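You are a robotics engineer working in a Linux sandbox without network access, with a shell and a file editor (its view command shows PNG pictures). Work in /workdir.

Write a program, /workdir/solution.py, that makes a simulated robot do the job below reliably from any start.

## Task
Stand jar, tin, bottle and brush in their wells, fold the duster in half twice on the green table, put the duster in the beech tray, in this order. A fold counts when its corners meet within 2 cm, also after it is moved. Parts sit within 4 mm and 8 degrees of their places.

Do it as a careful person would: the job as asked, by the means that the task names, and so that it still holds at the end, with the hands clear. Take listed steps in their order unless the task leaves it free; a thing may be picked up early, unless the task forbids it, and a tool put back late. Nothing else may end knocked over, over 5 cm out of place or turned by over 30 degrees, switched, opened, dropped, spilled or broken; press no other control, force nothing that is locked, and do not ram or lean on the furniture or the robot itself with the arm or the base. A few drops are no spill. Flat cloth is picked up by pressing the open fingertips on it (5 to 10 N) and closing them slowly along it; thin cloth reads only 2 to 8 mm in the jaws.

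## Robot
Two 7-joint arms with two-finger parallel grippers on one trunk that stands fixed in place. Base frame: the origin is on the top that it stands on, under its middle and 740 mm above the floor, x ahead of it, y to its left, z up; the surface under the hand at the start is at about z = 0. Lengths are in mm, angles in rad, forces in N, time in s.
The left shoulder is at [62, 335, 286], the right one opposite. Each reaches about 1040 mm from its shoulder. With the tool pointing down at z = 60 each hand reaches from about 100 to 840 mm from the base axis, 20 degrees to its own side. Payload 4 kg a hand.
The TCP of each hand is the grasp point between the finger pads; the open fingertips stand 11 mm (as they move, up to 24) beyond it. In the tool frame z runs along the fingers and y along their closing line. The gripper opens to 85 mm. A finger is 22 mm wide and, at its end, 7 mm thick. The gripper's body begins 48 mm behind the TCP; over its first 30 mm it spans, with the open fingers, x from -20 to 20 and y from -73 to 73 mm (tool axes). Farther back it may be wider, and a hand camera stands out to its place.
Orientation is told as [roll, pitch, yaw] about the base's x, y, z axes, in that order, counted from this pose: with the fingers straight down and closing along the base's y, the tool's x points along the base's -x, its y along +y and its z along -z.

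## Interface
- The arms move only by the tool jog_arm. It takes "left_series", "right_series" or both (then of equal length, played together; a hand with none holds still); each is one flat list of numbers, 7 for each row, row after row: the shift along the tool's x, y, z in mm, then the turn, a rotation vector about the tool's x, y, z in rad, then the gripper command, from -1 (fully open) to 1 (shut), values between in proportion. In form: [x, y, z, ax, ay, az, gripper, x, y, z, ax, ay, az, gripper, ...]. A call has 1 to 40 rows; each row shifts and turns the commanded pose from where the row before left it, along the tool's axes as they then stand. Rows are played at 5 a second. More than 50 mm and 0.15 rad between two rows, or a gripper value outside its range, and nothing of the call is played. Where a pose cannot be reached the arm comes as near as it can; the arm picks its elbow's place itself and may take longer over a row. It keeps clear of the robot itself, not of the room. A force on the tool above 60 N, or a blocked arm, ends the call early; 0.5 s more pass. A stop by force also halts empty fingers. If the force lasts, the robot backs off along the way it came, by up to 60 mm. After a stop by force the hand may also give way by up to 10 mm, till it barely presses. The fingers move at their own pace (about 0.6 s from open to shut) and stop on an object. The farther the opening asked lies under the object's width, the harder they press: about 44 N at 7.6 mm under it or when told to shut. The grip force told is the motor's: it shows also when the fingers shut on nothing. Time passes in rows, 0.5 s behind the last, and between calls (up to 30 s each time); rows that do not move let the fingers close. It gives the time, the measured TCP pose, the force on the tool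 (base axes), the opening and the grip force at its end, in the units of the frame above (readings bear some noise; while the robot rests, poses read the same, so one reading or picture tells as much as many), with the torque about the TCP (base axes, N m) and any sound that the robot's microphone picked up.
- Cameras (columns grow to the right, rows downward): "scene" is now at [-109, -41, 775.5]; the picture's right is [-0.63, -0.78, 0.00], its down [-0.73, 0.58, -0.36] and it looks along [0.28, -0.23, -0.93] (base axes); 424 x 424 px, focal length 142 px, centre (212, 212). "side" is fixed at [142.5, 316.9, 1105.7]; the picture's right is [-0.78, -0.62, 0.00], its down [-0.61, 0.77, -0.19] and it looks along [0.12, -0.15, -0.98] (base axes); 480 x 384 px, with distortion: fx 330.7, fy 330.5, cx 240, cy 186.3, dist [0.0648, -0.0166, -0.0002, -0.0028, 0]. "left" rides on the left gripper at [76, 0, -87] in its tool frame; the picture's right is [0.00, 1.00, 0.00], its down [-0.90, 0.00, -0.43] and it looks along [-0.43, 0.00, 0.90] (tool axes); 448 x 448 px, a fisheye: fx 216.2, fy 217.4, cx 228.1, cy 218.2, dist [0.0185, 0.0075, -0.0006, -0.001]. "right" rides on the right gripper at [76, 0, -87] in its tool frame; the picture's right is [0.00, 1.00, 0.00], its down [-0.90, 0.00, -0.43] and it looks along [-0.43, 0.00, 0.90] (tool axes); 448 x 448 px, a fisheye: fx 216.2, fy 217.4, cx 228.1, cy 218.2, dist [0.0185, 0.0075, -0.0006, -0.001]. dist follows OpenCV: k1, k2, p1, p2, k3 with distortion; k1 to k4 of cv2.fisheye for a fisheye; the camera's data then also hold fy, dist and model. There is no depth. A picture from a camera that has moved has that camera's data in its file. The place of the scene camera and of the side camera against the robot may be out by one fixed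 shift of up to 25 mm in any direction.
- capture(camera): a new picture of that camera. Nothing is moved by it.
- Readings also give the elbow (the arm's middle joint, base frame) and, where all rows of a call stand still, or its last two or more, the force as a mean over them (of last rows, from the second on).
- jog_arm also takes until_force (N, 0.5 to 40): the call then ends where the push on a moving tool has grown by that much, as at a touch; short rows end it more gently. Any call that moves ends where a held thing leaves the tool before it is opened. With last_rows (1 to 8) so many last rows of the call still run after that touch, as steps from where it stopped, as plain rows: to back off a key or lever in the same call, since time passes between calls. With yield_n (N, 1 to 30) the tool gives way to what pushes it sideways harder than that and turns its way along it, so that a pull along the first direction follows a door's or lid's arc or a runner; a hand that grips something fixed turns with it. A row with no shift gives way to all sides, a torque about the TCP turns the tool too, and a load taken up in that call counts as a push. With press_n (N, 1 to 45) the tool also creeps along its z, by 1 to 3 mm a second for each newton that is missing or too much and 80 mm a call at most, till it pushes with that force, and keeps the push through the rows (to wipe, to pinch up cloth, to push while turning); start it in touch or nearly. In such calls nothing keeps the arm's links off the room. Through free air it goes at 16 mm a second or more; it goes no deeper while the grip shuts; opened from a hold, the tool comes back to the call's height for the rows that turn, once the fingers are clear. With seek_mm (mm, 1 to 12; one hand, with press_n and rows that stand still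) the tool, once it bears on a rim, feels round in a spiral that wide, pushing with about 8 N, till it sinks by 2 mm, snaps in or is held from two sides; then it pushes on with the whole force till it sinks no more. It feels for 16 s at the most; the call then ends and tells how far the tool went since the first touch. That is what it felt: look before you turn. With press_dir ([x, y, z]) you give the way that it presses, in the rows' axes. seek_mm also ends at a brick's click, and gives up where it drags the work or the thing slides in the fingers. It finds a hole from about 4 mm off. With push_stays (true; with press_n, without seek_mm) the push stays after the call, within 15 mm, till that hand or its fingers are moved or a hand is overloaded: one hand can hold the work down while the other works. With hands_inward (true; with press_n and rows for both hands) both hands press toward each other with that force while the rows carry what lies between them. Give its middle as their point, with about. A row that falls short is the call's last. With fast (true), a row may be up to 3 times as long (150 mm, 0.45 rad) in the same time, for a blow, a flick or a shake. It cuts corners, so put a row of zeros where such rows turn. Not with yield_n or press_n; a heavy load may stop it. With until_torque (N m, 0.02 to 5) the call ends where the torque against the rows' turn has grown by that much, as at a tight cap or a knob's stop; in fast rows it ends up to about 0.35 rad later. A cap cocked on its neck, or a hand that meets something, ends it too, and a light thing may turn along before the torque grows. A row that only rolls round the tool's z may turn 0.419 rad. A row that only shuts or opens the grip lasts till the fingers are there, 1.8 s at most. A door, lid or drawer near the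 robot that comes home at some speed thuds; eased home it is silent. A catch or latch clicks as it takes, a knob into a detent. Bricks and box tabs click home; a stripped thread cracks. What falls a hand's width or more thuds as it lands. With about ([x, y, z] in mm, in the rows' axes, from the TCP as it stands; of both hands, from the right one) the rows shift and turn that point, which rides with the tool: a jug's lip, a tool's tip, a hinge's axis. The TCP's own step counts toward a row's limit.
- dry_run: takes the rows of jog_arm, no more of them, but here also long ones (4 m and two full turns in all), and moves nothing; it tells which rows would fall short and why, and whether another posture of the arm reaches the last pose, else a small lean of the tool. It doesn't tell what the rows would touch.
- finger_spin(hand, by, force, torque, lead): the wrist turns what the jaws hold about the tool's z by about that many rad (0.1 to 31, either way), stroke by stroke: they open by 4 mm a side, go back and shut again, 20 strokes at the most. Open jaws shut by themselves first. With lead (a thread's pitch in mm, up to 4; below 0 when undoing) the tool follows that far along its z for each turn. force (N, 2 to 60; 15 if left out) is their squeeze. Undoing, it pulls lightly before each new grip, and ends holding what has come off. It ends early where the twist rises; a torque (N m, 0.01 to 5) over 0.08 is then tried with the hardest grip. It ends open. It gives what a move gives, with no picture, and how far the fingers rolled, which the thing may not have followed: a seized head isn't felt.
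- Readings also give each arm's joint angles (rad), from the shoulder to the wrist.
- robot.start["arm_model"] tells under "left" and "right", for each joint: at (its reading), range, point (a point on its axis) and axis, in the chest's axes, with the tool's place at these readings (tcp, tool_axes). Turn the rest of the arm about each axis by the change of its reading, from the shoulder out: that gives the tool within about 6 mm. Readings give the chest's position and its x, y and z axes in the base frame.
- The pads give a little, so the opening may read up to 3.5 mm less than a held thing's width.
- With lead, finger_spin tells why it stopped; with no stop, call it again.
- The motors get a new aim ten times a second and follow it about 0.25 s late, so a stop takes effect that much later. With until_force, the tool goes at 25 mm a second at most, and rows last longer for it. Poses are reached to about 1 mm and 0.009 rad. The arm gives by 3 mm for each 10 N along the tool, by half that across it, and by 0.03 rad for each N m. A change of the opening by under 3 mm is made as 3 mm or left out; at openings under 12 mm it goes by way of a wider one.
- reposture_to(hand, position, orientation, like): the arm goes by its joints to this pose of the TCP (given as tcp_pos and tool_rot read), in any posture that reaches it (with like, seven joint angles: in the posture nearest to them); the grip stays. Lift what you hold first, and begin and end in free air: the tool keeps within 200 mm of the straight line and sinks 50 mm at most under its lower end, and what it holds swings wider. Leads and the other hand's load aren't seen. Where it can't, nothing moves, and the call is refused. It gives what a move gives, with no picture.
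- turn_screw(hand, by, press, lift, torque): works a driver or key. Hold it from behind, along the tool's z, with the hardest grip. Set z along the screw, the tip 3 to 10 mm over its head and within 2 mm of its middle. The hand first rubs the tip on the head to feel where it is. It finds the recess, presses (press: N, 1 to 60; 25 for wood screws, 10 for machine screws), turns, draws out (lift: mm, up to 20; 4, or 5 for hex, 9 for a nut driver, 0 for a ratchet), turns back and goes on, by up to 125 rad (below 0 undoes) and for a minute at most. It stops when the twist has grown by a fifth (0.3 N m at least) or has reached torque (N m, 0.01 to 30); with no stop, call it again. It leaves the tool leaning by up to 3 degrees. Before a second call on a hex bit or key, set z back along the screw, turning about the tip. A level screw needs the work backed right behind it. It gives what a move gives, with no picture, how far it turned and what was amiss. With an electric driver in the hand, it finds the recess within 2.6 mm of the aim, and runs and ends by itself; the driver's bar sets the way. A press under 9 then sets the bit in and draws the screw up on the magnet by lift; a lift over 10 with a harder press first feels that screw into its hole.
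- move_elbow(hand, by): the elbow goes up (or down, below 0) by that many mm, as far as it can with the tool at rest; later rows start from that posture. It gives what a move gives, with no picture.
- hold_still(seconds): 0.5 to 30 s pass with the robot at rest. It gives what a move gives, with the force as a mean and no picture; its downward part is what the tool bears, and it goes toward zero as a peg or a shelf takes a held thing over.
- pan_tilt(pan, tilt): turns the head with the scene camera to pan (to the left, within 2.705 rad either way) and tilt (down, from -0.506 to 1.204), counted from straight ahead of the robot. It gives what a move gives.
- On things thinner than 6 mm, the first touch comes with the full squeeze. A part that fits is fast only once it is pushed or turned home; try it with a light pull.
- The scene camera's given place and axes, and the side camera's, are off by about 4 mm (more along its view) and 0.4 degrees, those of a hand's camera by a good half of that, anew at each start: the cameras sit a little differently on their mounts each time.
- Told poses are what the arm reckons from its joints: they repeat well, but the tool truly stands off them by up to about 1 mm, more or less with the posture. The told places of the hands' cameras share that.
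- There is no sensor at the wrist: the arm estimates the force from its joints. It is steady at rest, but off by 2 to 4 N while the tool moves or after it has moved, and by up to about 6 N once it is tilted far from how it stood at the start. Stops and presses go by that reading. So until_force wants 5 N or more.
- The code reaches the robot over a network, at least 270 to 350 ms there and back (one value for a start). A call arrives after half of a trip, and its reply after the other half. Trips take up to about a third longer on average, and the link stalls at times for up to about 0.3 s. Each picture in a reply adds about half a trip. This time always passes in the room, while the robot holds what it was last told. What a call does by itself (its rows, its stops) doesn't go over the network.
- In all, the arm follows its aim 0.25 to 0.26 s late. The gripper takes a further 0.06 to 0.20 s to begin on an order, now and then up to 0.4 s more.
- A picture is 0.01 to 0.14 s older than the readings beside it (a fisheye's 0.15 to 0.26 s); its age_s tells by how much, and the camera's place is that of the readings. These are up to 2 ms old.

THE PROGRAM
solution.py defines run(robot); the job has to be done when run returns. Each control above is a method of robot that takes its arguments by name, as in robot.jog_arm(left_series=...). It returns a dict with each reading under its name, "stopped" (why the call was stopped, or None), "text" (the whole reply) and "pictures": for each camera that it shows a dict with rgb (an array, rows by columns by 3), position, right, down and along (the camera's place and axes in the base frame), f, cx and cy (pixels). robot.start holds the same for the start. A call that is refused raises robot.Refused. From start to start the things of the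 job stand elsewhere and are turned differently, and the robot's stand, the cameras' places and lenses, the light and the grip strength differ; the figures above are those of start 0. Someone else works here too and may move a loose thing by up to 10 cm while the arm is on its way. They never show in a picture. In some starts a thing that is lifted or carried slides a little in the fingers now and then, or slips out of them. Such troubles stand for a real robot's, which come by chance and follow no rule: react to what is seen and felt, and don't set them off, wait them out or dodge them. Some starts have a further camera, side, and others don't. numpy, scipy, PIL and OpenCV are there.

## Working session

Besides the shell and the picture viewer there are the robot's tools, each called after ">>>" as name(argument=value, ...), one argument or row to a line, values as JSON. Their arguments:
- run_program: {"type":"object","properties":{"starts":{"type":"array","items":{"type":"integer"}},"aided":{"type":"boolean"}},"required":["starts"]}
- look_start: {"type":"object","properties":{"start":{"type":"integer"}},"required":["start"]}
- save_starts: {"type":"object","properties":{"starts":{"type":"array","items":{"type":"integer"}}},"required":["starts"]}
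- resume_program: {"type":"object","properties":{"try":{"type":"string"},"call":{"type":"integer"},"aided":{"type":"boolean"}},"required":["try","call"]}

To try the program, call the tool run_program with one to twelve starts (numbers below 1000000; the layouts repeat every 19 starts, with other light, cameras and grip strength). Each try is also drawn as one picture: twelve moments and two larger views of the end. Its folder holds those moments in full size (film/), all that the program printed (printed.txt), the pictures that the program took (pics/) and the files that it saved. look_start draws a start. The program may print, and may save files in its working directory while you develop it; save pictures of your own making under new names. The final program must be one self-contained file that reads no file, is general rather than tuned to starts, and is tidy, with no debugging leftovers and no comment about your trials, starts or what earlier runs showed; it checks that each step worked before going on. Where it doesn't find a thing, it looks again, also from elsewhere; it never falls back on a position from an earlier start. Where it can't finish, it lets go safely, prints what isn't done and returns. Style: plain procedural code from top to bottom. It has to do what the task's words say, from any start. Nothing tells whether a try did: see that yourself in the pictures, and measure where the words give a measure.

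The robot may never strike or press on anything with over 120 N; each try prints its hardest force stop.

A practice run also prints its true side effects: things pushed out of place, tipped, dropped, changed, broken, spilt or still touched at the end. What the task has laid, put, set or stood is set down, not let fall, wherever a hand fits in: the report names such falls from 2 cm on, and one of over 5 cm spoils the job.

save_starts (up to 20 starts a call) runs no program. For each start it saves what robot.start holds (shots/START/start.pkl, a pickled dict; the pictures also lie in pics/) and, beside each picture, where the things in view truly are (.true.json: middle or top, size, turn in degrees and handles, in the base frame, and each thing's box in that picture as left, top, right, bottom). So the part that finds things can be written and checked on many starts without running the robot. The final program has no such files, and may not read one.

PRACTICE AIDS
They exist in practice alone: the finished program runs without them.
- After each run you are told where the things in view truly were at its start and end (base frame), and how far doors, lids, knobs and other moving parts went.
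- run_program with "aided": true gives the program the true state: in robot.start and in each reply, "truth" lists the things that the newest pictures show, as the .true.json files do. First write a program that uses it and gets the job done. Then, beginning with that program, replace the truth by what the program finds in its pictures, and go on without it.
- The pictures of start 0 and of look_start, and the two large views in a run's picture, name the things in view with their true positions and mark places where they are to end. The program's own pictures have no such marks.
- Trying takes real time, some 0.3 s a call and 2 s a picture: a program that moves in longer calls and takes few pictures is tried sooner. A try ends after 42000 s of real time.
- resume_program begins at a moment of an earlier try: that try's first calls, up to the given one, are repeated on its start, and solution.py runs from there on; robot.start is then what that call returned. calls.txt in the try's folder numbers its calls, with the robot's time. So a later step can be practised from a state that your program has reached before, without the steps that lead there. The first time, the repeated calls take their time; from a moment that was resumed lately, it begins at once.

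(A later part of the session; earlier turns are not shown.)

```bash
cd /workdir; cat src/g_duster_sight.py
```

```text
# ---------------------------------------------------------------- seeing the duster

# The duster is a square with a white stripe along each edge; near each corner two stripes cross.
DUSTER, HEM = 312.0, 24.0
CROSSES_APART = DUSTER - 2 * HEM
# How far a flat tip is seen to reach beyond its cross, and how much shorter it is at least when it is curled over.
TIP_REACH, CURLED = 32.5, 7.0
STRIPE_ANGLES = np.radians(np.arange(0, 180, 5))
# The gap that is taken to lie between the corners when one of them is turned over.
UNSURE_GAP = 25.0


def slid(image, offset):
    """The image of a 2 mm grid, read at this offset from each of its points."""
    matrix = np.float32([[1, 0, offset[1] / 2], [0, 1, offset[0] / 2]])
    return cv2.warpAffine(image, matrix, image.shape[::-1], flags=cv2.INTER_LINEAR | cv2.WARP_INVERSE_MAP)


def read_at(sight, image, points):
    """The values of one of the sight's images at these points."""
    return sample(image, (np.asarray(points) - sight["points"][0, 0])[..., 1::-1] / 2)


def stripes_of(rgb, blue):
    """For each direction, how surely each point lies on a white stripe with blue cloth beside it."""
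    red = np.log(rgb[..., 0] + 6)
    warmth = red - np.log(rgb[..., 2] + 6)
    maps = []
    for way in heading(STRIPE_ANGLES):
        lines = [sum(slid(image, way * s) for s in (-4, 0, 4)) / 3 for image in (red, warmth, blue)]
        reds, warmths, blues = ([slid(line, across(way) * s) for s in (-10, 10)] for line in lines)
        maps.append(np.clip((lines[0] - np.maximum(*reds)) / 0.3, 0, 1) * np.maximum(*blues)
                    * np.clip((lines[1] - np.minimum(*warmths) - 0.1) / 0.2, 0, 1) * above(-lines[1], -0.25, 0.05))
    return np.array(maps, np.float32)


def follow_stripe(sight, ridges, point, angle):
    """Points along the stripe from this point on, in this direction, 4 mm apart."""
    turns, asides = (a.ravel() for a in np.meshgrid(np.radians([0, -5, 5, -10, 10, -15, 15]), [0, -1, 1]))
    points, last_seen = [point], 0
    while len(points) - last_seen < 6 and len(points) < 85:
        ways = heading(angle + turns)
        steps = points[-1] + 4 * ways + across(ways) * asides[:, None]
        row, column = np.clip((steps - sight["points"][0, 0])[:, :2].T / 2, 0, len(sight["points"]) - 1)
        layer = np.round((angle + turns) / STRIPE_ANGLES[1]) % len(STRIPE_ANGLES)
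        scores = ndimage.map_coordinates(ridges, [layer, row, column], order=1)
        best = np.argmax(scores - 0.25 * np.abs(turns) - 0.01 * np.abs(asides)) if scores.max() > 0.33 else 0
        points.append(steps[best])
        angle += turns[best] / 2
        if scores[best] > 0.33:
            last_seen = len(points) - 1
    return points[:last_seen + 1]


def straight_part(trace):
    """The longest part of a trace that keeps to one direction."""
    ways = unit(trace[4:] - trace[:-4])
    for count in range(min(len(ways), int(DUSTER / 4) - 2), 0, -1):
        for first in range(len(ways) - count + 1):
            part = trace[first:first + count + 4]
            if (ways[first:first + count] @ unit(part[-1] - part[0])).min() > 0.85:
                return part
    return trace


def traces_of(sight):
    """The visible pieces of stripe, longest first, each as a row of points 4 mm apart."""
    ridges = np.array([cv2.GaussianBlur(layer, (0, 0), 1.3) for layer in sight["stripes"]])
    strength = ridges.max(0) * ndimage.binary_dilation(sight["mask"], iterations=3)
    unused, traces = np.ones_like(strength), []
    for _ in range(30):
        index = np.unravel_index(np.argmax(strength * unused), strength.shape)
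        if strength[index] * unused[index] < 0.55:
            break
        angle = np.angle(np.sum(ridges[(slice(None), *index)] ** 2 * np.exp(2j * STRIPE_ANGLES))) / 2
        point = at_height(sight["points"][index])
        trace = follow_stripe(sight, ridges, point, angle + np.pi)[::-1] + follow_stripe(sight, ridges, point, angle)[1:]
        trace = straight_part(np.array(trace))
        if len(trace) > 10 and read_at(sight, unused, trace).mean() > 0.4 and read_at(sight, strength, trace).mean() > 0.55:
            traces.append(trace)
        for near in (point, *trace):
            cv2.circle(unused, tuple(int(v) for v in np.round((near - sight["points"][0, 0])[1::-1] / 2)), 4, 0, -1)
    return sorted(traces, key=len, reverse=True)


def crosses_of(sight):
    """The corners that lie open, best first: (score, the cross's place, the two directions of its long arms)."""
    stripes, count = sight["stripes"], len(STRIPE_ANGLES)
    arms = []
    for index, way in enumerate(heading(np.r_[STRIPE_ANGLES, STRIPE_ANGLES + np.pi])):
        exact = stripes[index % count]
        loose = ndimage.maximum_filter(np.max([stripes[(index + turn_by) % count] for turn_by in (-2, 0, 2)], 0), 3)
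        long_arm = (slid(loose, way * 30) + slid(loose, way * 44)) / 2
        arms.append((slid(exact, way * -14) + 0.02) * (slid(exact, way * 14) + 0.02) * (0.15 + 0.85 * long_arm)
                    * (1 - 0.8 * slid(exact, way * -36)))
    scores = np.array([(arms[index] * arms[(index + count // 2) % (2 * count)]) ** 0.25 for index in range(2 * count)])
    best, turns = scores.max(0) * sight["mask"], scores.argmax(0)
    crosses = []
    while best.max() > 0.5 and len(crosses) < 5:
        index = np.unravel_index(np.argmax(best), best.shape)
        distance = norm(sight["points"] - sight["points"][index])
        weights = np.maximum(best - 0.6 * best[index], 0) * (distance < 7)
        way = heading(turns[index] * np.pi / count)
        crosses.append((float(best[index]), at_height(np.tensordot(weights, sight["points"], 2) / weights.sum()),
                        np.array([way, across(way)])))
        best = best * (distance > 18)
    return crosses


def read_duster(view, middle, z=3.0):
    """What a view shows of the duster: its outline, its stripes and its open corners. None if it is not there."""
    points = grid(middle, 320, 2, z)
    pixels = project(view, points)
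    seen = sample(view["free"], pixels) > 0.9
    blue = (sample(view["blue"], pixels) * (seen & (box_distance(points, scene["table"]) < 80))).astype(np.float32)
    sight = {"points": points, "view": view, "stripes": stripes_of(sample(view["rgb"], pixels), blue)}
    disc = cv2.getStructuringElement(cv2.MORPH_ELLIPSE, (9, 9))
    mask = cv2.morphologyEx(cv2.medianBlur((blue > 0.5).astype(np.uint8), 3), cv2.MORPH_CLOSE, disc)
    sight["mask"] = mask = ndimage.binary_fill_holes(largest_part(mask))
    sight["area"] = 4.0 * mask.sum() / DUSTER ** 2
    if sight["area"] < 0.05:
        return None
    sight["whole"] = seen[ndimage.binary_dilation(mask, iterations=3)].all() and not (mask[[0, -1]].any() or mask[:, [0, -1]].any())
    sight["outline"] = at_height(points[mask & ~ndimage.binary_erosion(mask)])
    centre, size, degrees = cv2.minAreaRect(sight["outline"][:, :2].astype(np.float32))
    sight["box"] = at_height(centre), math.radians(degrees), *size
    sight["crosses"], sight["traces"] = crosses_of(sight), traces_of(sight)
    return sight


def look_at_duster(distance, thickness):
    """Look straight down on all of the duster."""
    sight = None
    for attempt in range(4):
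        middle = scene["solids"]["duster"][0][0]
        view = look_at(middle, distance + 40 * attempt)
        sight = read_duster(view, middle, thickness + ground(middle))
        if sight is None:
            find_duster(sweep_table(), scene["table"][0], 750)
            continue
        scene["solids"]["duster"] = sight["box"], 60.0
        if sight["whole"] and norm(sight["box"][0] - middle) < distance / 4:
            break
    if sight is None:
        raise Trouble("the duster cannot be made out")
    report(sight)  # DEBUG
    return sight


def extent(sight, start, way, breadth=30.0):
    """How far the duster reaches from a point along a direction."""
    lines = start + across(way) * np.linspace(-breadth / 2, breadth / 2, 7)[:, None, None] + way * np.arange(0.5, 330)[:, None]
    return read_at(sight, sight["mask"].astype(np.float32), lines).sum(-1).mean()


def stripe_at(sight, point, way, reach=20.0):
    """How far along `way` from the point a stripe runs across; NaN if none does."""
    steps = np.arange(-reach, reach + 0.5)
    layers = (round(angle_of(across(way)) / STRIPE_ANGLES[1]) + np.arange(-3, 4)) % len(STRIPE_ANGLES)
    lines = point + across(way) * np.linspace(-10, 10, 5)[:, None, None] + way * steps[:, None]
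    values = read_at(sight, sight["stripes"][layers].max(0), lines).mean(0)
    weights = np.maximum(values - 0.5 * values.max(), 0) * (np.abs(steps - steps[np.argmax(values)]) < 8)
    return weights @ steps / weights.sum() if values.max() > 0.35 else np.nan


def tip_reach(sight, start, outward):
    """How far a corner of the duster reaches from a point on its diagonal."""
    lines = start + outward * np.arange(0.5, 90)[:, None] + across(outward) * np.linspace(-14, 14, 15)[:, None, None]
    return read_at(sight, ndimage.gaussian_filter(sight["mask"].astype(np.float32), 0.5), lines).sum(-1).max()


def corners_of(sight):
    """The four corners of the duster's outline, in turn.

    Each tells: the way outward, its cross if that lies open, where its tip should be and how far short of that the cloth ends,
    and whether it is sharp or curled over. Where it hangs over the table's edge it counts as sharp.
    """
    middle, angle, *size = sight["box"]
    sides, corners = heading(angle + np.array([0, np.pi / 2])), []
    for diagonal in heading(angle + np.pi / 4 + np.arange(4) * np.pi / 2):
        tip = middle + np.sign(sides @ diagonal) * size / 2 @ sides
        crosses = [(place, -unit(ways.sum(0)), TIP_REACH) for _, place, ways in sight["crosses"]
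                   if norm(place + diagonal * 38 - tip) < 26 and ways.sum(0) @ diagonal < -1.2]
        start, outward, reach = crosses[0] if crosses else (tip - diagonal * 80, diagonal, 76.0)
        tip, short = start + outward * reach, reach - tip_reach(sight, start, outward)
        overhangs = box_distance(tip, scene["table"]) > 2
        corners.append(dict(outward=outward, cross=start if crosses else None, tip=tip, short=short,
                            sharp=bool(crosses) and short > -9 and (short < CURLED or overhangs),
                            curled=CURLED + 5 * (not crosses) <= short < 50 and not overhangs))
    print("corners", [(c["tip"][:2].round().tolist(), round(float(c["short"]), 1), c["cross"] is not None) for c in corners])  # DEBUG
    return corners


def look_at_cross(cross, outward, level):
    """Look closely and straight down on a cross. Gives what is seen and the cross's place in that, or None."""
    try:
        close = read_duster(look_at(at_height(cross + outward * 14, level), 135), cross, level)
    except Trouble:
        return None
    for _, place, ways in close["crosses"] if close else []:
        if norm(place - cross) < 15 and ways.sum(0) @ outward < -1:
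            return close, place
    return None


def tip_rise(sight, corner):
    """How high a corner's tip stands over its cross: the more slanting the view, the farther it then seems to reach. 0 if unseen."""
    cross, outward = corner["cross"], corner["outward"]
    scene["solids"]["duster"] = sight["box"], 15.0
    found = None if cross is None else look_at_cross(cross, outward, ground(cross) + 2.0)
    if found is None:
        return 0.0
    close, place = found
    rays = np.array([corner["tip"] - each["view"]["position"] for each in (sight, close)])
    slants = rays @ outward / -rays[:, 2]
    print("rise", round(tip_reach(sight, cross, outward), 1), round(tip_reach(close, place, outward), 1), slants.round(2))  # DEBUG
    return (tip_reach(sight, cross, outward) - tip_reach(close, place, outward)) / max(slants[0] - slants[1], 0.4)


def is_flat(sight):
    """Whether the duster has the outline that it should have when it is spread."""
    return sight["area"] > 0.87 and 285 < min(sight["box"][2:]) and max(sight["box"][2:]) < 340


def middle_lines(sight, crosses):
    """The middle lines that can be told from a straight edge of the spread duster between two of these crosses.

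    Each is: how far it is in doubt, its points on the two side stripes, and the way from the straight edge to it.
    """
    lines = []
    for a, b in itertools.combinations(crosses, 2):
        if abs(norm(b - a) - CROSSES_APART) > 9:
            continue
        middle, along = (a + b) / 2, unit(b - a)
        inward = across(along) * np.sign(across(along) @ (sight["box"][0] - middle))
        places = middle + along * np.array([-70, 0, 70])[:, None] + inward * np.array([0, CROSSES_APART])[:, None, None]
        near, far = (np.array([stripe_at(sight, place, inward, 30) for place in row]) for row in places)
        far[box_distance(places[1], scene["table"]) > -8] = 0
        points = np.array([a, b]) + inward * (CROSSES_APART / 2 + np.mean(near) / 2 + np.minimum(far[[0, 2], None], 0) / 4)
        if np.isnan(points).any():
            continue
        sides = np.array([stripe_at(sight, point, way) for point, way in zip(points, (-along, along))])
        points = points + np.array([-along, along]) * np.nan_to_num(sides)[:, None]
        hems = np.array([extent(sight, point, way) for point, way in zip(points, (-along, along))])
        doubts = [np.abs(near).max(), np.abs(far).max() / 2, abs(norm(b - a) - CROSSES_APART), abs(sides.sum()) / 2,
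                  np.abs(hems - HEM).max() / 2]
        print("line", near.round(1), far.round(1), round(norm(b - a)), sides.round(1), hems.round(1))  # DEBUG
        if not np.isnan(doubts).any():
            lines.append((max(doubts), points, inward))
    return lines


def half_of(sight):
    """Measure the duster after one fold. None if it does not look like that."""
    middle, angle, length, width = sight["box"]
    if not (0.43 < sight["area"] < 0.6 and 295 < max(length, width) < 345 and 140 < min(length, width) < 195):
        return None
    for inward in heading(angle + np.array([0, np.pi]) + np.pi / 2 * (length > width)):
        points = middle - inward * 54 + across(inward) * np.array([-90, 90])[:, None]
        points = points + inward * np.array([[stripe_at(sight, point, inward, 25)] for point in points])
        if not np.isnan(points).any():
            break
    else:
        return None
    base, along = points.mean(0), unit(points[1] - points[0])
    inward = -across(along)
    depths, hems = (np.array([extent(sight, base + along * s, way) for s in (-105, 0, 105)]) for way in (inward, -inward))
    ends = np.array([[extent(sight, base + inward * s, way) for way in (-along, along)] for s in (25, 100)])
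    sides = np.array([[stripe_at(sight, base + inward * s + way * CROSSES_APART / 2, way) for way in (-along, along)] for s in (25, 100)])
    shifts = (ends[:, 1] - ends[:, 0]) / 2
    half = dict(inward=inward, hem=base + along * shifts[0] - inward * (hems[1] - 1.5),
                fold=base + along * shifts[1] + inward * depths[1], depths=depths, hems=hems, ends=ends, sides=sides)
    half["error"] = max(2 * np.abs(depths - (CROSSES_APART / 2 - 1)).max(), np.abs(ends.sum(1) - DUSTER).max())
    print("half", depths.round(1), hems.round(1), ends.round(1).tolist(), sides.round(1).tolist())  # DEBUG
    return half


def is_quarter(sight):
    """Whether the duster has the outline that it should have after two folds."""
    return 0.19 < sight["area"] < 0.35 and 135 < min(sight["box"][2:]) and max(sight["box"][2:]) < 200


def open_corner(sight):
    """The top layer's cross after two folds, and the directions of its two long arms. None if that corner is turned over."""
    for _, cross, arms in sight["crosses"]:
        if norm(cross + 54 * arms.sum(0) - sight["box"][0]) < 28:
            asides = np.nan_to_num([stripe_at(sight, cross + 90 * way, side) for way, side in (arms, arms[::-1])])
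            return cross, unit(90 * arms + asides[:, None] * arms[::-1])
    return None


def cloth_round(view, middle):
    """The points round this one, and level with it, at which a view shows the duster."""
    points = grid(middle, 70, 1.0, middle[2])
    blue = ndimage.binary_opening(cv2.GaussianBlur(sample(view["blue"], project(view, points)), (0, 0), 1) > 0.5)
    labels = ndimage.label(blue)[0]
    return points[blue & (np.bincount(labels.ravel())[labels] > 40)]


def judge_corner(sight):
    """Look closely at the open corner of the twice folded duster: the estimated gap between its four tips, and the top one's rise.

    A lower layer that is too long shows beyond the top one. One that is too short is hidden, but then the top layer is
    too long from its cross to the fold. A tip that stands up seems to reach farther when it is seen at a slant.
    """
    if not is_quarter(sight):
        return dict(gap=np.inf, rise=0.0)
    corner = open_corner(sight)
    if corner is None:
        return dict(gap=UNSURE_GAP, rise=0.0)
    cross, arms = corner
    scene["solids"]["duster"] = sight["box"], 15.0
    outward, level = -unit(arms.sum(0)), ground(cross) + 6.0
    short = [max(2 * extent(sight, cross, way, 20.0) - CROSSES_APART, 0) for way in arms]
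    found = look_at_cross(cross, outward, level)
    if found is None:
        return dict(gap=UNSURE_GAP, rise=0.0)
    cross = at_height(found[1], level)
    cloth = cloth_round(found[0]["view"], cross) - cross
    reaches = cloth @ -arms.T
    long = reaches[reaches.min(1) > -12].max(0, initial=0) - HEM
    diagonal = (cloth @ outward).max(initial=0)
    blunt = max(long.sum() + 2 * HEM - math.sqrt(2) * diagonal, 0)
    view = look_at(cross + outward * HEM, 160, slant=0.75, side=angle_of(-outward))
    ray = cross + outward * diagonal - view["position"]
    rise = (((cloth_round(view, cross) - cross) @ outward).max(initial=0) - diagonal) / max(ray @ outward / -ray[2], 0.4)
    arm["judge"] = dict(short=short, long=long, diagonal=diagonal, blunt=blunt, rise=rise, cross=cross, arms=arms)  # DEBUG
    print("judge", np.round(short), long.round(1), round(blunt, 1), round(rise, 1))  # DEBUG
    gap = math.hypot(*(np.maximum(long, 0) + short), blunt / 2, 0.85 * max(rise + 5, 0))
    return dict(gap=gap, rise=rise, tip=cross + outward * TIP_REACH, outward=outward)
```

```bash
cd /workdir; cat src/h_duster_moves.py
```

```text
# ---------------------------------------------------------------- handling the duster

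PINCH_OPENING = 38.0
DICE = np.random.default_rng(0)
LEANS = np.arange(-1.2, 1.21, 0.1)
# The stations of the fingertips when hanging cloth is laid down. Its hem is dragged a little as soon as it touches, which
# draws its corners out. Each is: how far from the end, in hanging lengths and in drags, and the height in hanging lengths.
LAY_CURVE = np.array([(1.03, 1.15, 1.15), (1.0, 1.0, 1.01), (0.9, 0.78, 0.9), (0.79, 0.3, 0.79), (0.5, 0.07, 0.5), (0.2, 0, 0.21), (0, 0, 0)])
# The stations of the shut fingertips when they stroke out a curled tip: how far inside the tip's place, in lengths of the curl
# and in mm, and how high. They rise once they have met the tip, so that they lift it over and do not push the cloth along.
STROKE = np.array([(2.0, 22, 70), (2.0, 22, 3), (1.8, 8, 3.5), (0.9, 8, 9), (0.3, 5, 8)])


def reaching(hand, tips, facing, lean, way):
    """The poses with shut fingertips at `tips` that lean by `lean`, and along `way` as far as reach demands."""
    leans = lean[..., None, :] + way[..., None, :] * LEANS[:, None]
    costs = (strain(hand, tip_pose(tips[..., None, :], tool_axes(facing[..., None], leans))) + 0.4 * LEANS ** 2
             + 9 * (norm(leans) > 0.72 + tips[..., 2:] / 600))
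    return tip_pose(tips, tool_axes(facing, lean + way * LEANS[np.argmin(costs, -1)][..., None]))


def holding(hand, tips, facing, lean=np.zeros(3)):
    """The poses that hold cloth at `tips`."""
    return reaching(hand, tips, facing + 0 * tips[..., 0], lean, unit(at_height(tips - SHOULDER[hand])))


def pinching(hand, tips, facing, lean=np.zeros(3)):
    """The poses that pinch cloth under `tips`: they lean only so that both fingertips stay level."""
    return reaching(hand, at_height(tips, ground(tips)), facing, lean, heading(facing))


def tips_of(pose):
    return pose[0] + pose[1][..., 2] * tip_length(0.0)


def over(pose, height, opening):
    """A pinching pose with the fingers this far open and their lowest edges this much higher."""
    return tip_pose(tips_of(pose) + UP * (height + 11 * abs(pose[1][2, 0])), pose[1], opening)


def hand_cost(hand, poses):
    """How hard these poses are for one arm near the cloth; from 1 on they should not be tried."""
    points = in_base(poses, hand_hull(PINCH_OPENING)[::3])
    return (strain(hand, poses) + tight(room_gap(hand, poses), 10, 50) + 0.3 * norm(lean_of(poses[1])) ** 2
            + 0.02 * wrap(facing_of(poses[1]) - angle_of(poses[0] - SHOULDER[hand])) ** 2 + missed_cost(hand, poses)
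            + tight(things_gap(points, ("duster", "board")), 8, 30)
            + tight(things_gap(points, set(scene["solids"]) - {"board"}), -1, 2))


def solo_cost(hand, poses):
    """The same while the other arm is parked."""
    return hand_cost(hand, poses) + tight(arm_gap(hand, poses, scene["park"][OTHER[hand]]), 25, 80)


def pair_cost(poses):
    """The same for both arms together. The hands may come closer to each other than the links, whose places are less sure."""
    gaps = ball_gaps("left", poses["left"], poses["right"])
    links = np.minimum(gaps[..., :11, :].min((-1, -2)), gaps[..., :11].min((-1, -2)))
    return np.maximum(*(hand_cost(hand, poses[hand]) for hand in HANDS)) + tight(gaps.min((-1, -2)), -2, 25) + tight(links, 20, 90)


def footing_cost(poses, opening=PINCH_OPENING):
    """How badly the open fingertips stand at these poses: both should be on the table, and at one height."""
    tips = tips_of(poses)[..., None, :] + poses[1][..., None, :, 1] * np.linspace(-1, 1, 5)[:, None] * (opening / 2 + 7)
    heights = np.array([ground(tips, margin) for margin in (-10, 10)])
    return np.ptp(heights, axis=(0, -1)) / 6 + tight(-box_distance(tips, scene["table"]).max(-1), 0, 10)


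def reach_cost(hand, points):
    """A rough and quick measure of how hard it is for a hand to work at these points."""
    offset = at_height(points - SHOULDER[hand])
    return tight(norm(offset), 170, 330) + tight(-norm(offset), -860, -620) + tight(SIDE[hand] * angle_of(offset), -1.55, -1.2)


def lying_cost(points, stays=True):
    """How bad it is for cloth to lie at these points or, where it does not stay, to be dragged over them."""
    tall = np.min([box_distance(points, scene["solids"][name][0]) for name in ("holder", "tray")], 0)
    uneven = (0.5 * tight(-box_distance(points, scene["table"]), -15, 35)
              + 0.6 * np.minimum(tight(box_distance(points, scene["solids"]["board"][0]), -10, 20), 1.5))
    costs = tight(tall, 0, 35) + tight(feet_gap(points), -5, 30) + np.where(stays, uneven, np.minimum(uneven / 3, 0.4))
    return costs.max(-1) + costs.mean(-1)


def lanes(hang, drag, width, hands):
    """Free lanes in reach of the hands: the middles of their front ends, their directions and their costs."""
    ends = grid(scene["table"][0], 750, 20).reshape(-1, 3)
    ends = ends[(ends[:, 0] > 0) & (lying_cost(ends[:, None]) < 2.5) & (np.max([reach_cost(hand, ends) for hand in hands], 0) < 1.5)]
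    backs = np.r_[np.linspace(-HEM, hang + 10, 7), hang + drag * np.array([0.4, 0.7, 1.0])]
    back, aside = (a.ravel()[:, None] for a in np.meshgrid(backs, np.linspace(-width / 2, width / 2, 7)))
    ways = heading(scene["table"][1] + np.arange(36) * np.pi / 18)
    costs = np.array([lying_cost(ends[:, None] - way * back + across(way) * aside, back[:, 0] < hang + 11) for way in ways])
    return np.broadcast_to(ends, costs.shape + (3,)), np.broadcast_to(ways[:, None], costs.shape + (3,)), costs


def best_lanes(ends, ways, costs, each=5):
    """Keep a few cheap lanes of each direction that lie apart from each other."""
    rows, costs, kept = np.arange(len(costs)), costs.copy(), []
    for _ in range(each):
        columns = np.argmin(costs, 1)
        kept.append((ends[rows, columns], ways[rows, columns], costs[rows, columns]))
        costs[norm(ends - ends[rows, columns, None]) < 35] = np.inf
    ends, ways, costs = (np.concatenate(part) for part in zip(*kept))
    good = costs < costs.min() + 3
    return ends[good], ways[good], costs[good]


def laying_tips(ends, ways, hang, drag):
    """The stations of the fingertips on the lanes."""
    back = hang * LAY_CURVE[:, :1] + drag * LAY_CURVE[:, 1:2]
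    return at_height(ends[..., None, :] - ways[..., None, :] * back, np.maximum(hang * LAY_CURVE[:, 2], 11.0))


def holds(hand):
    return arm[hand, "opening"] < 1 and opening_of(hand) > 0.5


def step_aside(poses):
    """One hand is to wait aside while the other swings between its pose and its park. Gives that hand and where it waits."""
    ring = heading(np.arange(12) * np.pi / 6)
    shifts = np.concatenate([np.zeros((1, 3))] + [ring * far + UP * rise for far in (50, 100, 160) for rise in (0, 120)])
    options = []
    for hand in HANDS:
        other = OTHER[hand]
        sweep = from_polar(other, np.linspace(to_polar(other, poses[other]), to_polar(other, scene["park"][other]), 12))
        steps = shifted(poses[hand], shifts[:, None] * np.array([0.25, 0.6, 1.0])[:, None])
        steps = steps[0], np.broadcast_to(steps[1], steps[0].shape + (3,))
        costs = (pair_cost({hand: steps, other: poses[other]}).max(-1) + norm(shifts) / 400
                 + tight(arm_gap(hand, (steps[0][:, -1:], steps[1][:, -1:]), sweep).min(-1), 20, 110))
        options.append((costs.min(), hand, shifted(poses[hand], shifts[np.argmin(costs)])))
    return min(options, key=lambda option: option[0])[1:]


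def approach(poses, opening):
    """Bring one hand, or both, to these poses over the cloth."""
    if len(poses) == 1:
        (hand, pose), = poses.items()
        go(hand, pose, opening=opening)
        return
    hand, wait = step_aside(poses)
    for each, pose in ((hand, wait), (OTHER[hand], poses[OTHER[hand]])):
        (go if each == hand else travel)(each, pose, opening=opening)
        raise_elbow(each, 40)
    if not move(hand, poses[hand]):
        arm[hand, "missed"] += [poses[hand], shifted(poses[hand], -UP * 90)]
        raise Trouble("the hands cannot come so close to each other")


def part_hands():
    """Take two hands that have worked together out of each other's way."""
    hand, wait = step_aside({hand: pose_of(hand) for hand in HANDS})
    move(hand, wait)
    park(OTHER[hand])


def gather(poses, width, depth):
    """Press the open fingertips on the cloth at these poses, shut them slowly and lift a little."""
    jog({hand: [over(pose, 30, width)] for hand, pose in poses.items()})
    levels = dict.fromkeys(poses, -depth)
    if not jog({hand: [over(pose, -depth, width)] for hand, pose in poses.items()}, pressing=True, until_force=14 + 2 * depth):
        for hand, pose in poses.items():
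            if not move(hand, over(pose, -depth, width), until_force=6) and not arm["readings"]["stopped"]:
                arm[hand, "missed"].append(pose)
                raise Trouble(f"the {hand} hand cannot reach the duster there")
            levels[hand] = max(pose_of(hand)[0][2] - over(pose, 0, width)[0][2] - 2, -depth)
    print("pressed", levels, [arm["readings"][hand + "_contact_force"][2] for hand in poses])  # DEBUG
    openings = [*np.arange(width, 0, -7.5), 0.0, 0.0, 0.0]
    jog({hand: [over(pose, levels[hand] + 0.6 * (1 - opening / width), opening) for opening in openings] for hand, pose in poses.items()},
        dict.fromkeys(poses, openings), pressing=True)
    arm["shut"] = [opening_of(hand) for hand in poses]  # DEBUG
    jog({hand: [over(pose, levels[hand] + height, 0.0) for height in (4, 8, 25)] for hand, pose in poses.items()})
    print("lifted", [opening_of(hand) for hand in poses])  # DEBUG
    arm["lifted"] = [opening_of(hand) for hand in poses]  # DEBUG


def pinch(poses, width=PINCH_OPENING, depth=1.0, tries=3):
    """Bring one hand or both to the cloth and pick it up at these poses. A hand that misses it tries again, farther in."""
    approach({hand: over(pose, 90, width) for hand, pose in poses.items()}, width)
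    gather(poses, width, depth)
    for hand, pose in poses.items():
        inward = unit(at_height(scene["solids"]["duster"][0][0] - pose[0]))
        for more in range(1, tries):
            if not holds(hand):
                print("again", hand, more)  # DEBUG
                arm[hand, "opening"] = width + 12
                gather({hand: shifted(pose, inward * 7 * more)}, width + 12, depth + more)
        if not holds(hand):
            raise Trouble(f"the {hand} hand has not caught the duster")


def check_layers(hand, least, most):
    """The hand's opening tells whether it holds the layers that it should."""
    if not least < opening_of(hand) < most:
        raise Trouble("the layers of the duster do not come up alike")


def carry(paths, step):
    """Take the cloth through the hands' poses. If one of two hands loses it, the other goes on."""
    for _ in range(3):
        jog({hand: list(zip(*path)) for hand, path in paths.items()}, step=step)
        if not any(holds(hand) for hand in paths):
            raise Trouble("the duster has slipped out of the fingers")
        misses = np.max([norm(path[0] - pose_of(hand)[0]) for hand, path in paths.items()], 0)
        if misses[-1] < 12:
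            return
        print("carry", arm["readings"]["stopped"], misses.round())  # DEBUG
        ahead = min(np.argmin(misses) + 1, len(misses) - 1)
        if not arm["readings"]["stopped"]:
            for hand, path in paths.items():
                arm[hand, "missed"] += [(path[0][ahead], path[1][ahead])] * (f"{hand} hand out of reach" in arm["readings"]["text"])
        paths = {hand: (path[0][ahead:], path[1][ahead:]) for hand, path in paths.items()}


def let_go(hands, opening=30.0, ahead=np.zeros(3)):
    """Set the cloth down, open the fingers and draw them out of it, upward and a little ahead."""
    for _ in hands:
        heights = {hand: tips_of(pose_of(hand))[2] - ground(tips_of(pose_of(hand))) for hand in hands}
        if max(heights.values()) > 20:
            jog({hand: [shifted(pose_of(hand), UP * min(14 - heights[hand], 0))] for hand in hands}, until_force=8)
    for hand in hands:
        arm[hand, "opening"] = opening
    jog({hand: [shifted(pose_of(hand), UP * rise + ahead * min(rise, 40)) for rise in (0, 0, 0, 8, 28, 60, 110)] for hand in hands})
    if len(hands) == 2:
        part_hands()


def expect_duster(middle):
    scene["solids"]["duster"] = (at_height(middle), 0.0, 250.0, 250.0), 60.0


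def carry_alone(hand, body, path, height, step):
    """Peel the pinched cloth off the table toward its body, swing it over to a lane and lay it along the path."""
    shares = np.array([0.0, 0.2, 0.5, 0.8, 1.0])
    start = tips_of(pose_of(hand))
    carry({hand: holding(hand, at_height(start + (body - start) * shares[:, None], np.linspace(start[2], height, 5)),
                         facing_of(pose_of(hand)[1]))}, step)
    above_lane = holding(hand, at_height(tips_of(path)[0], height), facing_of(path[1][0]))
    travel(hand, above_lane, lowest=min(above_lane[0][2], pose_of(hand)[0][2]), step=step + 10)
    carry({hand: path}, step)


def smooth(tip, outward, insets, heights):
    """Take a shut fingertip outward over a corner through these stations, and press its tip down. Tells whether a hand got there."""
    tips = tip - outward * np.r_[insets, 7.0][:, None]
    tips = at_height(tips, ground(tips, 15.0) + np.r_[heights, -1.5])
    options = []
    for hand, spin in itertools.product(HANDS, np.arange(4) * np.pi / 2):
        axes = holding(hand, tips[-1], angle_of(outward) + spin)[1]
        path = tip_pose(tips + UP * (np.abs(axes[2, :2]) @ (11, 7)), np.broadcast_to(axes, (len(tips), 3, 3)))
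        options.append((solo_cost(hand, path).max() + norm(lean_of(axes)) ** 2 + 0.05 * math.cos(spin) ** 2, hand, list(zip(*path))))
    cost, hand, path = min(options, key=lambda option: option[0])
    print("smooth", hand, round(cost, 2), tip.round(), lean_of(path[0][1]).round(2))  # DEBUG
    if cost > 2.5:
        return False
    go(hand, path[0], opening=0.0)
    if move(hand, *path[1:-1], step=10.0):
        move(hand, path[-1], until_force=8)
    move(hand, shifted(pose_of(hand), UP * 30))
    return move(hand, shifted(pose_of(hand), UP * 70), opening=30.0)


def stroke_out(sight, corner):
    """Stroke out a corner's tip, unless it is seen to curl downward: that would tuck it in farther."""
    if tip_rise(sight, corner) > -2:
        smooth(corner["tip"], corner["outward"], STROKE[:, 0] * np.clip(corner["short"], 18, 36) + STROKE[:, 1], STROKE[:, 2])


def pair_takes(points, inwards, style):
    """The ways to pinch at two points, from which the directions `inwards` lead toward each other.

    Each is: its cost, the index of the left hand's point, the hands' spins against those directions,
    how far the wrists lean apart, and the poses.
    """
    takes = []
    close = norm(points[0] - points[1]).min() < 230
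    for first, apart in itertools.product((0, 1), (0.0, 0.2) if close else (0.0,)):
        leans = -max(apart, style["tilt"]) * inwards[0], -apart * inwards[1]
        choices = [[(spin, pinching(hand, points[index], angle_of(inwards[index]) + spin, leans[index])) for spin in (0, np.pi)]
                   for hand, index in zip(HANDS, (first, 1 - first))]
        for left, right in itertools.product(*choices):
            poses = {"left": left[1], "right": right[1]}
            tilt = -np.sum(lean_of(poses[HANDS[first]][1]) * inwards[0], -1)
            cost = (pair_cost(poses) + sum(footing_cost(pose, style["opening"]) for pose in poses.values()) + apart
                    + 50 * style["tilt"] * np.maximum(style["tilt"] - 0.1 - tilt, 0) ** 2)
            takes.append((cost, first, (left[0], right[0]), max(apart, 0.4 * style["tilt"]), poses))
    return takes


def line_cost(middles, ways, style):
    """How hard it is to pinch in this style at both ends of these lines."""
    points = middles - ways * style["span"] / 2, middles + ways * style["span"] / 2
    return np.min([take[0] for take in pair_takes(points, (ways, -ways), style)], 0)


def pair_lanes(style):
    """Good lanes for both hands to lay the cloth on in this style."""
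    ends, ways, costs = lanes(style["hang"], style["drag"], style["width"], HANDS)
    for back in (0, style["hang"] + style["drag"]):
        sides = [ends - ways * back + across(ways) * sign * style["span"] / 2 for sign in (1, -1)]
        costs = costs + np.minimum(*(reach_cost("left", a) + reach_cost("right", b) for a, b in (sides, sides[::-1]))) / 2
    return best_lanes(ends, ways, costs + norm(ends - scene["solids"]["duster"][0][0]) / 3000)


def plan_pair(points, inwards, body, style, ends, ways, costs):
    """Plan to lift the cloth at two points, stretch it and lay it on one of the lanes.

    The cloth on the side `body` of the points is to trail behind them.
    """
    span, hang = style["span"], style["hang"]
    best = {"cost": np.inf}
    lay = laying_tips(ends, ways, hang, style["drag"])
    shares = np.linspace(0, 1, 6)[:-1, None]
    lead = ways[:, None] * np.r_[style["leads"][0] * shares, np.linspace(*style["leads"], len(LAY_CURVE))[:, None]]
    top = at_height(np.mean(points, 0) + unit(body) * style["draw"], lay[0, 0, 2])
    arch = UP * 90 * (norm(lay[:, :1] - top) > 200)[..., None] * (shares > 0)
    middles = np.concatenate([top + (lay[:, :1] - top) * shares + arch, lay], 1)
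    for take_cost, first, spins, apart, poses in sorted(pair_takes(points, inwards, style), key=lambda take: take[0])[:4]:
        if take_cost > 4 or take_cost + costs.min() > best["cost"]:
            break
        line = unit(points[first] - points[1 - first])
        swings = wrap(angle_of(across(ways) * np.sign(across(line) @ body)) - angle_of(line))
        lines = heading(angle_of(line) + swings[:, None] * np.r_[shares[:, 0], np.ones(len(LAY_CURVE))])
        paths = {hand: holding(hand, middles + lines * SIDE[hand] * span / 2, angle_of(-lines * SIDE[hand]) + spin,
                               lines * SIDE[hand] * (apart + 0.1 * (span < 170)) + lead) for hand, spin in zip(HANDS, spins)}
        hem = (middles - UP * hang)[:, :5, None] + lines[:, :5, None] * np.linspace(-0.5, 0.5, 7)[:, None] * style["width"]
        total = (take_cost + costs + 1.5 * pair_cost(paths).max(-1) + 0.1 * np.abs(swings)
                 + sum(np.sum((lean_of(path[1][:, -1]) - lead[:, -1]) * ways, -1) ** 2 for path in paths.values())
                 + np.max(tight(things_gap(hem, ("duster", "board", "tray")), 0, 25) + tight(feet_gap(hem).min(-1), -10, 30), -1))
        index = np.argmin(total)
        if total[index] < best["cost"]:
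            best = dict(style, cost=total[index], take=poses, first=HANDS[first], middle=ends[index] - ways[index] * hang / 2, way=ways[index],
                        lines=lines[index], paths={hand: (path[0][index], path[1][index]) for hand, path in paths.items()})
    return best


def span_of(poses):
    return norm(tips_of(poses["left"]) - tips_of(poses["right"]))


def lift_and_lay(plan):
    """Pinch with both hands, lift the cloth until it hangs, stretch it until it is taut, and lay it on its lane."""
    def stations(first, last, span):
        slack = plan["lines"][first:last] * (plan["span"] - span) / 2
        return {hand: (path[0][first:last] - SIDE[hand] * slack, path[1][first:last]) for hand, path in plan["paths"].items()}

    print("pair", round(plan["cost"], 2), round(plan["span"]), [tips_of(plan["take"][hand]).round().tolist() for hand in HANDS], "->",  # DEBUG
          [tips_of(plan["paths"][hand])[-1].round().tolist() for hand in HANDS], plan["way"].round(2))  # DEBUG
    arm["plan"] = plan  # DEBUG
    pinch(plan["take"], plan["opening"], plan["depth"], plan["tries"])
    check_layers(plan["first"], *plan["thickness"])
    span = min(span_of(plan["take"]), plan["span"])
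    carry(stations(0, 1, span), plan["step"])
    if span < plan["span"] - 5:
        jog({hand: list(zip(*path)) for hand, path in stations(0, 1, plan["span"]).items()}, until_force=5)
        span = span_of({hand: pose_of(hand) for hand in HANDS}) - 6 * bool(arm["readings"]["stopped"])
        print("taut", round(span), arm["readings"]["stopped"], [(arm["readings"][hand + "_contact_force"], opening_of(hand)) for hand in HANDS])  # DEBUG
    carry(stations(1, 6, span), plan["step"])
    carry(stations(6, None, span), 22)
    expect_duster(plan["middle"])
    let_go(HANDS, plan["release"], plan["way"] * max(plan["leads"][1], 0))
```

```bash
cd /workdir; cat src/i_stow.py; cat dev/fake.py; cat dev/x60.py
```

```text
# ---------------------------------------------------------------- carrying the folded duster

# The folded duster is carried by the middle of its last fold, from which its layers hang as they did in the folding.
# One fingertip stands this far inside the fold. The other starts this far outside it, and scoops the fold up.
SCOOP_INSET, SCOOP_OUTSET = 30.0, 10.0
# How deep the outer one presses, and how much higher the inner one stands.
SCOOP_DEPTH, SCOOP_STEP = 3.0, 6.0
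CARRYING_HEIGHT = 265.0
# The way of the fingertips up from the scoop, as distances along the duster and heights.
PEELING = np.array([(-8.0, 60), (-35, 105), (-80, 140), (-110, 165), (-110, CARRYING_HEIGHT)])
# Their way into the tray, as distances from its middle and heights, and how far the wrist leans ahead on it.
STOWING = np.array([(-190.0, CARRYING_HEIGHT), (-190, 152), (-100, 135), (-50, 110), (0, 75), (35, 45), (60, 14)])
STOWING_LEAD = 0.15


def over_tray(sight):
    return box_distance(sight["box"][0], scene["solids"]["tray"][0]) < 0


def inside_tray(sight):
    """Whether all of the duster lies within the tray's rim, as the same view shows it."""
    return over_tray(sight) and fit_tray(sight["view"]) and box_distance(sight["outline"], scene["solids"]["tray"][0]).max() < 0


def fit_tray(view):
    """Fit the tray's rim to a view. Tells whether it is about where it was thought to be."""
    middle, angle = scene["solids"]["tray"][0][:2]
    edges = np.concatenate([box_edges((middle, angle, *np.subtract(TRAY_SIZE, walls)), TRAY_TOP) for walls in (0, 10)])
    contrast, shift, swing = snap(view, edges, middle, 14.0, 0.06)
    print("tray", round(contrast, 2), (middle + shift).round(), round(math.degrees(angle + swing), 1))  # DEBUG
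    if contrast > 1.15:
        scene["solids"]["tray"] = (middle + shift, angle + swing, *TRAY_SIZE), TRAY_TOP
    return contrast > 1.15


def look_at_tray():
    """Look straight down on the tray and note exactly where it is."""
    for distance in (320, 380, 270):
        middle = scene["solids"]["tray"][0][0]
        view = look_at(middle + UP * TRAY_TOP, distance)
        if fit_tray(view):
            return
        find_tray([view], middle, 300)
        if fit_tray(view):
            return
    raise Trouble("the tray cannot be made out")


def scoops(hand, folds, outwards):
    """The two ways for a hand to scoop up folds that face `outwards`: (costs, the hand's spin, its poses)."""
    options = []
    for spin in (-np.pi / 2, np.pi / 2):
        poses = pinching(hand, folds + outwards * (SCOOP_OUTSET - SCOOP_INSET) / 2, angle_of(outwards) + spin)
        options.append((solo_cost(hand, poses) + footing_cost(poses) + 4 * norm(lean_of(poses[1])) ** 2, spin, poses))
    return options


def plan_laying(hand, spin, sway):
    """The best way to draw the duster over the tray's rim and lay it down, with the hand so spun and leaning along the fold."""
    tray, angle = scene["solids"]["tray"][0][:2]
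    ways = heading(angle + np.arange(4) * np.pi / 2)[:, None]
    outside = tray - ways * np.repeat([145, 190, 235], 3)[:, None] + across(ways) * np.tile([-80, 0, 80], 3)[:, None]
    tips, leans = at_height(tray + ways * STOWING[:, :1], STOWING[:, 1]), ways * STOWING_LEAD + across(ways) * sway
    paths = holding(hand, tips, angle_of(ways) + spin, leans)
    costs = (lying_cost(outside, False) + 2 * norm(lean_of(paths[1][:, -1]) - leans[:, 0]) ** 2
             + np.max(pose_cost(hand, paths) + 0.03 * wrap(facing_of(paths[1]) - angle_of(tips - SHOULDER[hand])) ** 2
                      + tight(things_gap(in_base(paths, hand_hull(30)), ("duster", "board", "tray")), 8, 30), -1))
    best = np.argmin(costs)
    return dict(cost=costs[best], way=ways[best, 0], path=(paths[0][best], paths[1][best]))


def stowing_costs(folds, outwards):
    """How hard it is to take the folded duster to the tray, if its last fold lies like this."""
    return np.min([costs + plan_laying(hand, spin, 0.0)["cost"] for hand in HANDS for costs, spin, _ in scoops(hand, folds, outwards)], 0)


def plan_stowing(fold, outward):
    """Plan to scoop up the fold and lay the duster in the tray, with the same face up."""
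    best = {"cost": np.inf}
    for hand in HANDS:
        for cost, spin, take in scoops(hand, fold, outward):
            plan = plan_laying(hand, spin, lean_of(take[1]) @ across(outward))
            plan.update(cost=plan["cost"] + cost, hand=hand, take=take, outward=outward)
            best = min(best, plan, key=lambda option: option["cost"])
    return best


def scoop(plan, width):
    """Pick up the fold. The wrist leans outward, so that the inner fingertip stands on the layers and the outer one beside them."""
    hand, take, outward = plan["hand"], plan["take"], plan["outward"]

    def pose(opening, height):
        tilt = min(math.asin(SCOOP_STEP / (opening + 7)), 0.2)
        axes = tool_axes(facing_of(take[1]), lean_of(take[1]) + outward * tilt)
        rise = height + (opening / 2 + 7) * math.sin(tilt) + 11 * abs(axes[2, 0])
        return tip_pose(tips_of(take) + outward * (opening - width) / 2 + UP * rise, axes, opening)

    go(hand, pose(width, 90), opening=width)
    if not (move(hand, pose(width, 35)) and move(hand, pose(width, 10), until_force=10)
            and jog({hand: [pose(width, -SCOOP_DEPTH)] * 3}, pressing=True)):
        arm[hand, "missed"].append(take)
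        raise Trouble(f"the {hand} hand cannot reach the duster there")
    print("pressed", arm["readings"][hand + "_contact_force"], (pose_of(hand)[0] - pose(width, 0)[0]).round(1))  # DEBUG
    openings = [*np.arange(width, 0, -5), 0.0, 0.0, 0.0]
    jog({hand: [pose(opening, -SCOOP_DEPTH) for opening in openings]}, {hand: openings}, pressing=True)
    jog({hand: [pose(0.0, height) for height in (3, 8, 25)]})
    arm["lifted"] = [opening_of(hand)]  # DEBUG
    print("scooped", opening_of(hand))  # DEBUG
    check_layers(hand, 2.6, 15.0)


def stow(sight, more):
    """Take the folded duster by its last fold, scooping up this much more of it than usual, and lay it in the tray."""
    look_at_tray()
    middle, angle = sight["box"][:2]
    outward = max(heading(angle + np.arange(4) * np.pi / 2), key=lambda way: way @ scene["last fold"])
    plan = plan_stowing(middle + outward * (extent(sight, middle, outward) - more / 2), outward)
    if plan["cost"] > 12:
        raise Trouble("the folded duster cannot be carried from where it lies")
    hand, take, path = plan["hand"], plan["take"], plan["path"]
    print("stow", round(plan["cost"], 2), hand, lean_of(take[1]).round(2), plan["way"].round(2))  # DEBUG
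    arm["plan"] = plan  # DEBUG
    scoop(plan, SCOOP_INSET + SCOOP_OUTSET + more)
    tips = at_height(tips_of(pose_of(hand)) + outward * PEELING[:, :1], PEELING[:, 1])
    carry({hand: holding(hand, tips, facing_of(take[1]), lean_of(take[1]))}, 20.0)
    travel(hand, (path[0][0], path[1][0]), lowest=min(path[0][0, 2], pose_of(hand)[0][2]), step=30.0)
    carry({hand: path}, 20.0)
    scene["last fold"] = plan["way"]
    expect_duster(tips_of(pose_of(hand)) - plan["way"] * STOWING[-1, 0])
    let_go([hand], 30.0, plan["way"] * STOWING_LEAD)
# a kinematic stand-in for the robot, to catch slips in the code before a long run
import pickle,sys,os,glob
os.makedirs('/tmp/fake',exist_ok=True); os.chdir('/tmp/fake')
exec(compile(open('/workdir/solution.py').read(),'solution','exec'))
class Fake:
    class Refused(Exception): pass
    def __init__(s,run,k):
        s.run=run; s.load(k); s.start=dict(s.d['readings'],truth=s.d['truth'],pictures={}); s.r=dict(s.start); s.cloth=4.
        s.pose={h:(np.array(s.r[h+'_tcp_pos'],float),Rotation.from_euler('xyz',s.r[h+'_tool_rot']).as_matrix()@TOOL_DOWN) for h in HANDS}
    def load(s,k): s.d=pickle.load(open(f'/workdir/runs/{s.run}/v{k:03d}.pkl','rb'))
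    def reply(s,dt):
        s.r=dict(s.r,time_s=s.r['time_s']+dt+.9,stopped=None,text='',truth=s.d['truth'])
        for h in HANDS:
            p,a=s.pose[h]; s.r[h+'_tcp_pos']=p.tolist(); s.r[h+'_tool_rot']=Rotation.from_matrix(a@TOOL_DOWN).as_euler('xyz').tolist()
            s.r[h+'_joint angles']=joint_angles(h,(p,a)).tolist(); s.r[h+'_elbow']=elbow_and_wrist(h,(p,a))[0].tolist()
        return s.r
    def jog_arm(s,left_series=None,right_series=None,**k):
        n=0
        for h,rows in (('left',left_series),('right',right_series)):
            if rows:
                R=np.reshape(rows,(-1,7)); n=len(R); p,a=s.pose[h]; assert n<=40 and norm(R[:,:3]).max()<=50 and norm(R[:,3:6]).max()<=.15
                for r in R: p=p+a@r[:3]; a=a@turn(r[3:6])
                s.pose[h]=p,a; s.r[h+'_opening']=max(42.5*(1-R[-1,6]),s.cloth)
        return s.reply(n*.2)
    def move_elbow(s,**k): return s.reply(1)
    def hold_still(s,seconds): return s.reply(seconds)
    def reposture_to(s,hand,position,orientation,like):
        s.pose[hand]=np.array(position),Rotation.from_euler('xyz',orientation).as_matrix()@TOOL_DOWN; return s.reply(4)
    def capture(s,camera): return dict(s.reply(0),pictures={camera:s.d['picture']})
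def fake(run,k):
    r=Fake(run,k); spy=resume(r,run,k); spy.quiet=True; return r
def flat_state(tag):
    capture('scene'); C=true_corners(); m=C.mean(0)
    print('!',tag,f't{arm["readings"]["time_s"]:.0f}',' '.join(f"{norm((c-m)[:2])-200:.0f}z{c[2]:.0f}" for c in C),C[:,:2].round().tolist()); return C
def finger(points,facing,lean=np.zeros(3)):
    opts=[]
    for hand,spin in itertools.product(HANDS,(0,np.pi)):
        P=holding(hand,points,facing+spin,lean); opts.append((solo_cost(hand,P).max()+2*norm(lean_of(P[1])-lean).max()**2,hand,P))
    c,hand,P=min(opts,key=lambda o:o[0]); print('finger',hand,c)
    return hand,list(zip(*P))
def run(robot):
    spy=resume(robot,'139_start104',37); spy.quiet=True
    C=flat_state('start'); m=at_height(C.mean(0))
    for i,back in ((3,125),(1,140)):
        o=unit(at_height(C[i]-m))
        closeup(m+o*200,f'c{i} before',slant=.75,side=angle_of(across(o)))
        hand,P=finger(at_height(m+o*np.array([back,back,back,back-25,back-50,back-50])[:,None],[90,20,0,0,0,60]),angle_of(o))
        go(hand,P[0],opening=0.); move(hand,P[1]); jog({hand:[P[2]]*2},pressing=True); show(hand)
        for k in (3,4):
            jog({hand:[P[k]]},step=5.,pressing=True); show(hand); D=flat_state(f'drag {i} {k}'); print('!   moved',((D[i]-C[i])@o).round())
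        move(hand,P[5])
        closeup(m+o*150,f'c{i} after',slant=.75,side=angle_of(across(o))); C=flat_state('after')
    clock()
```

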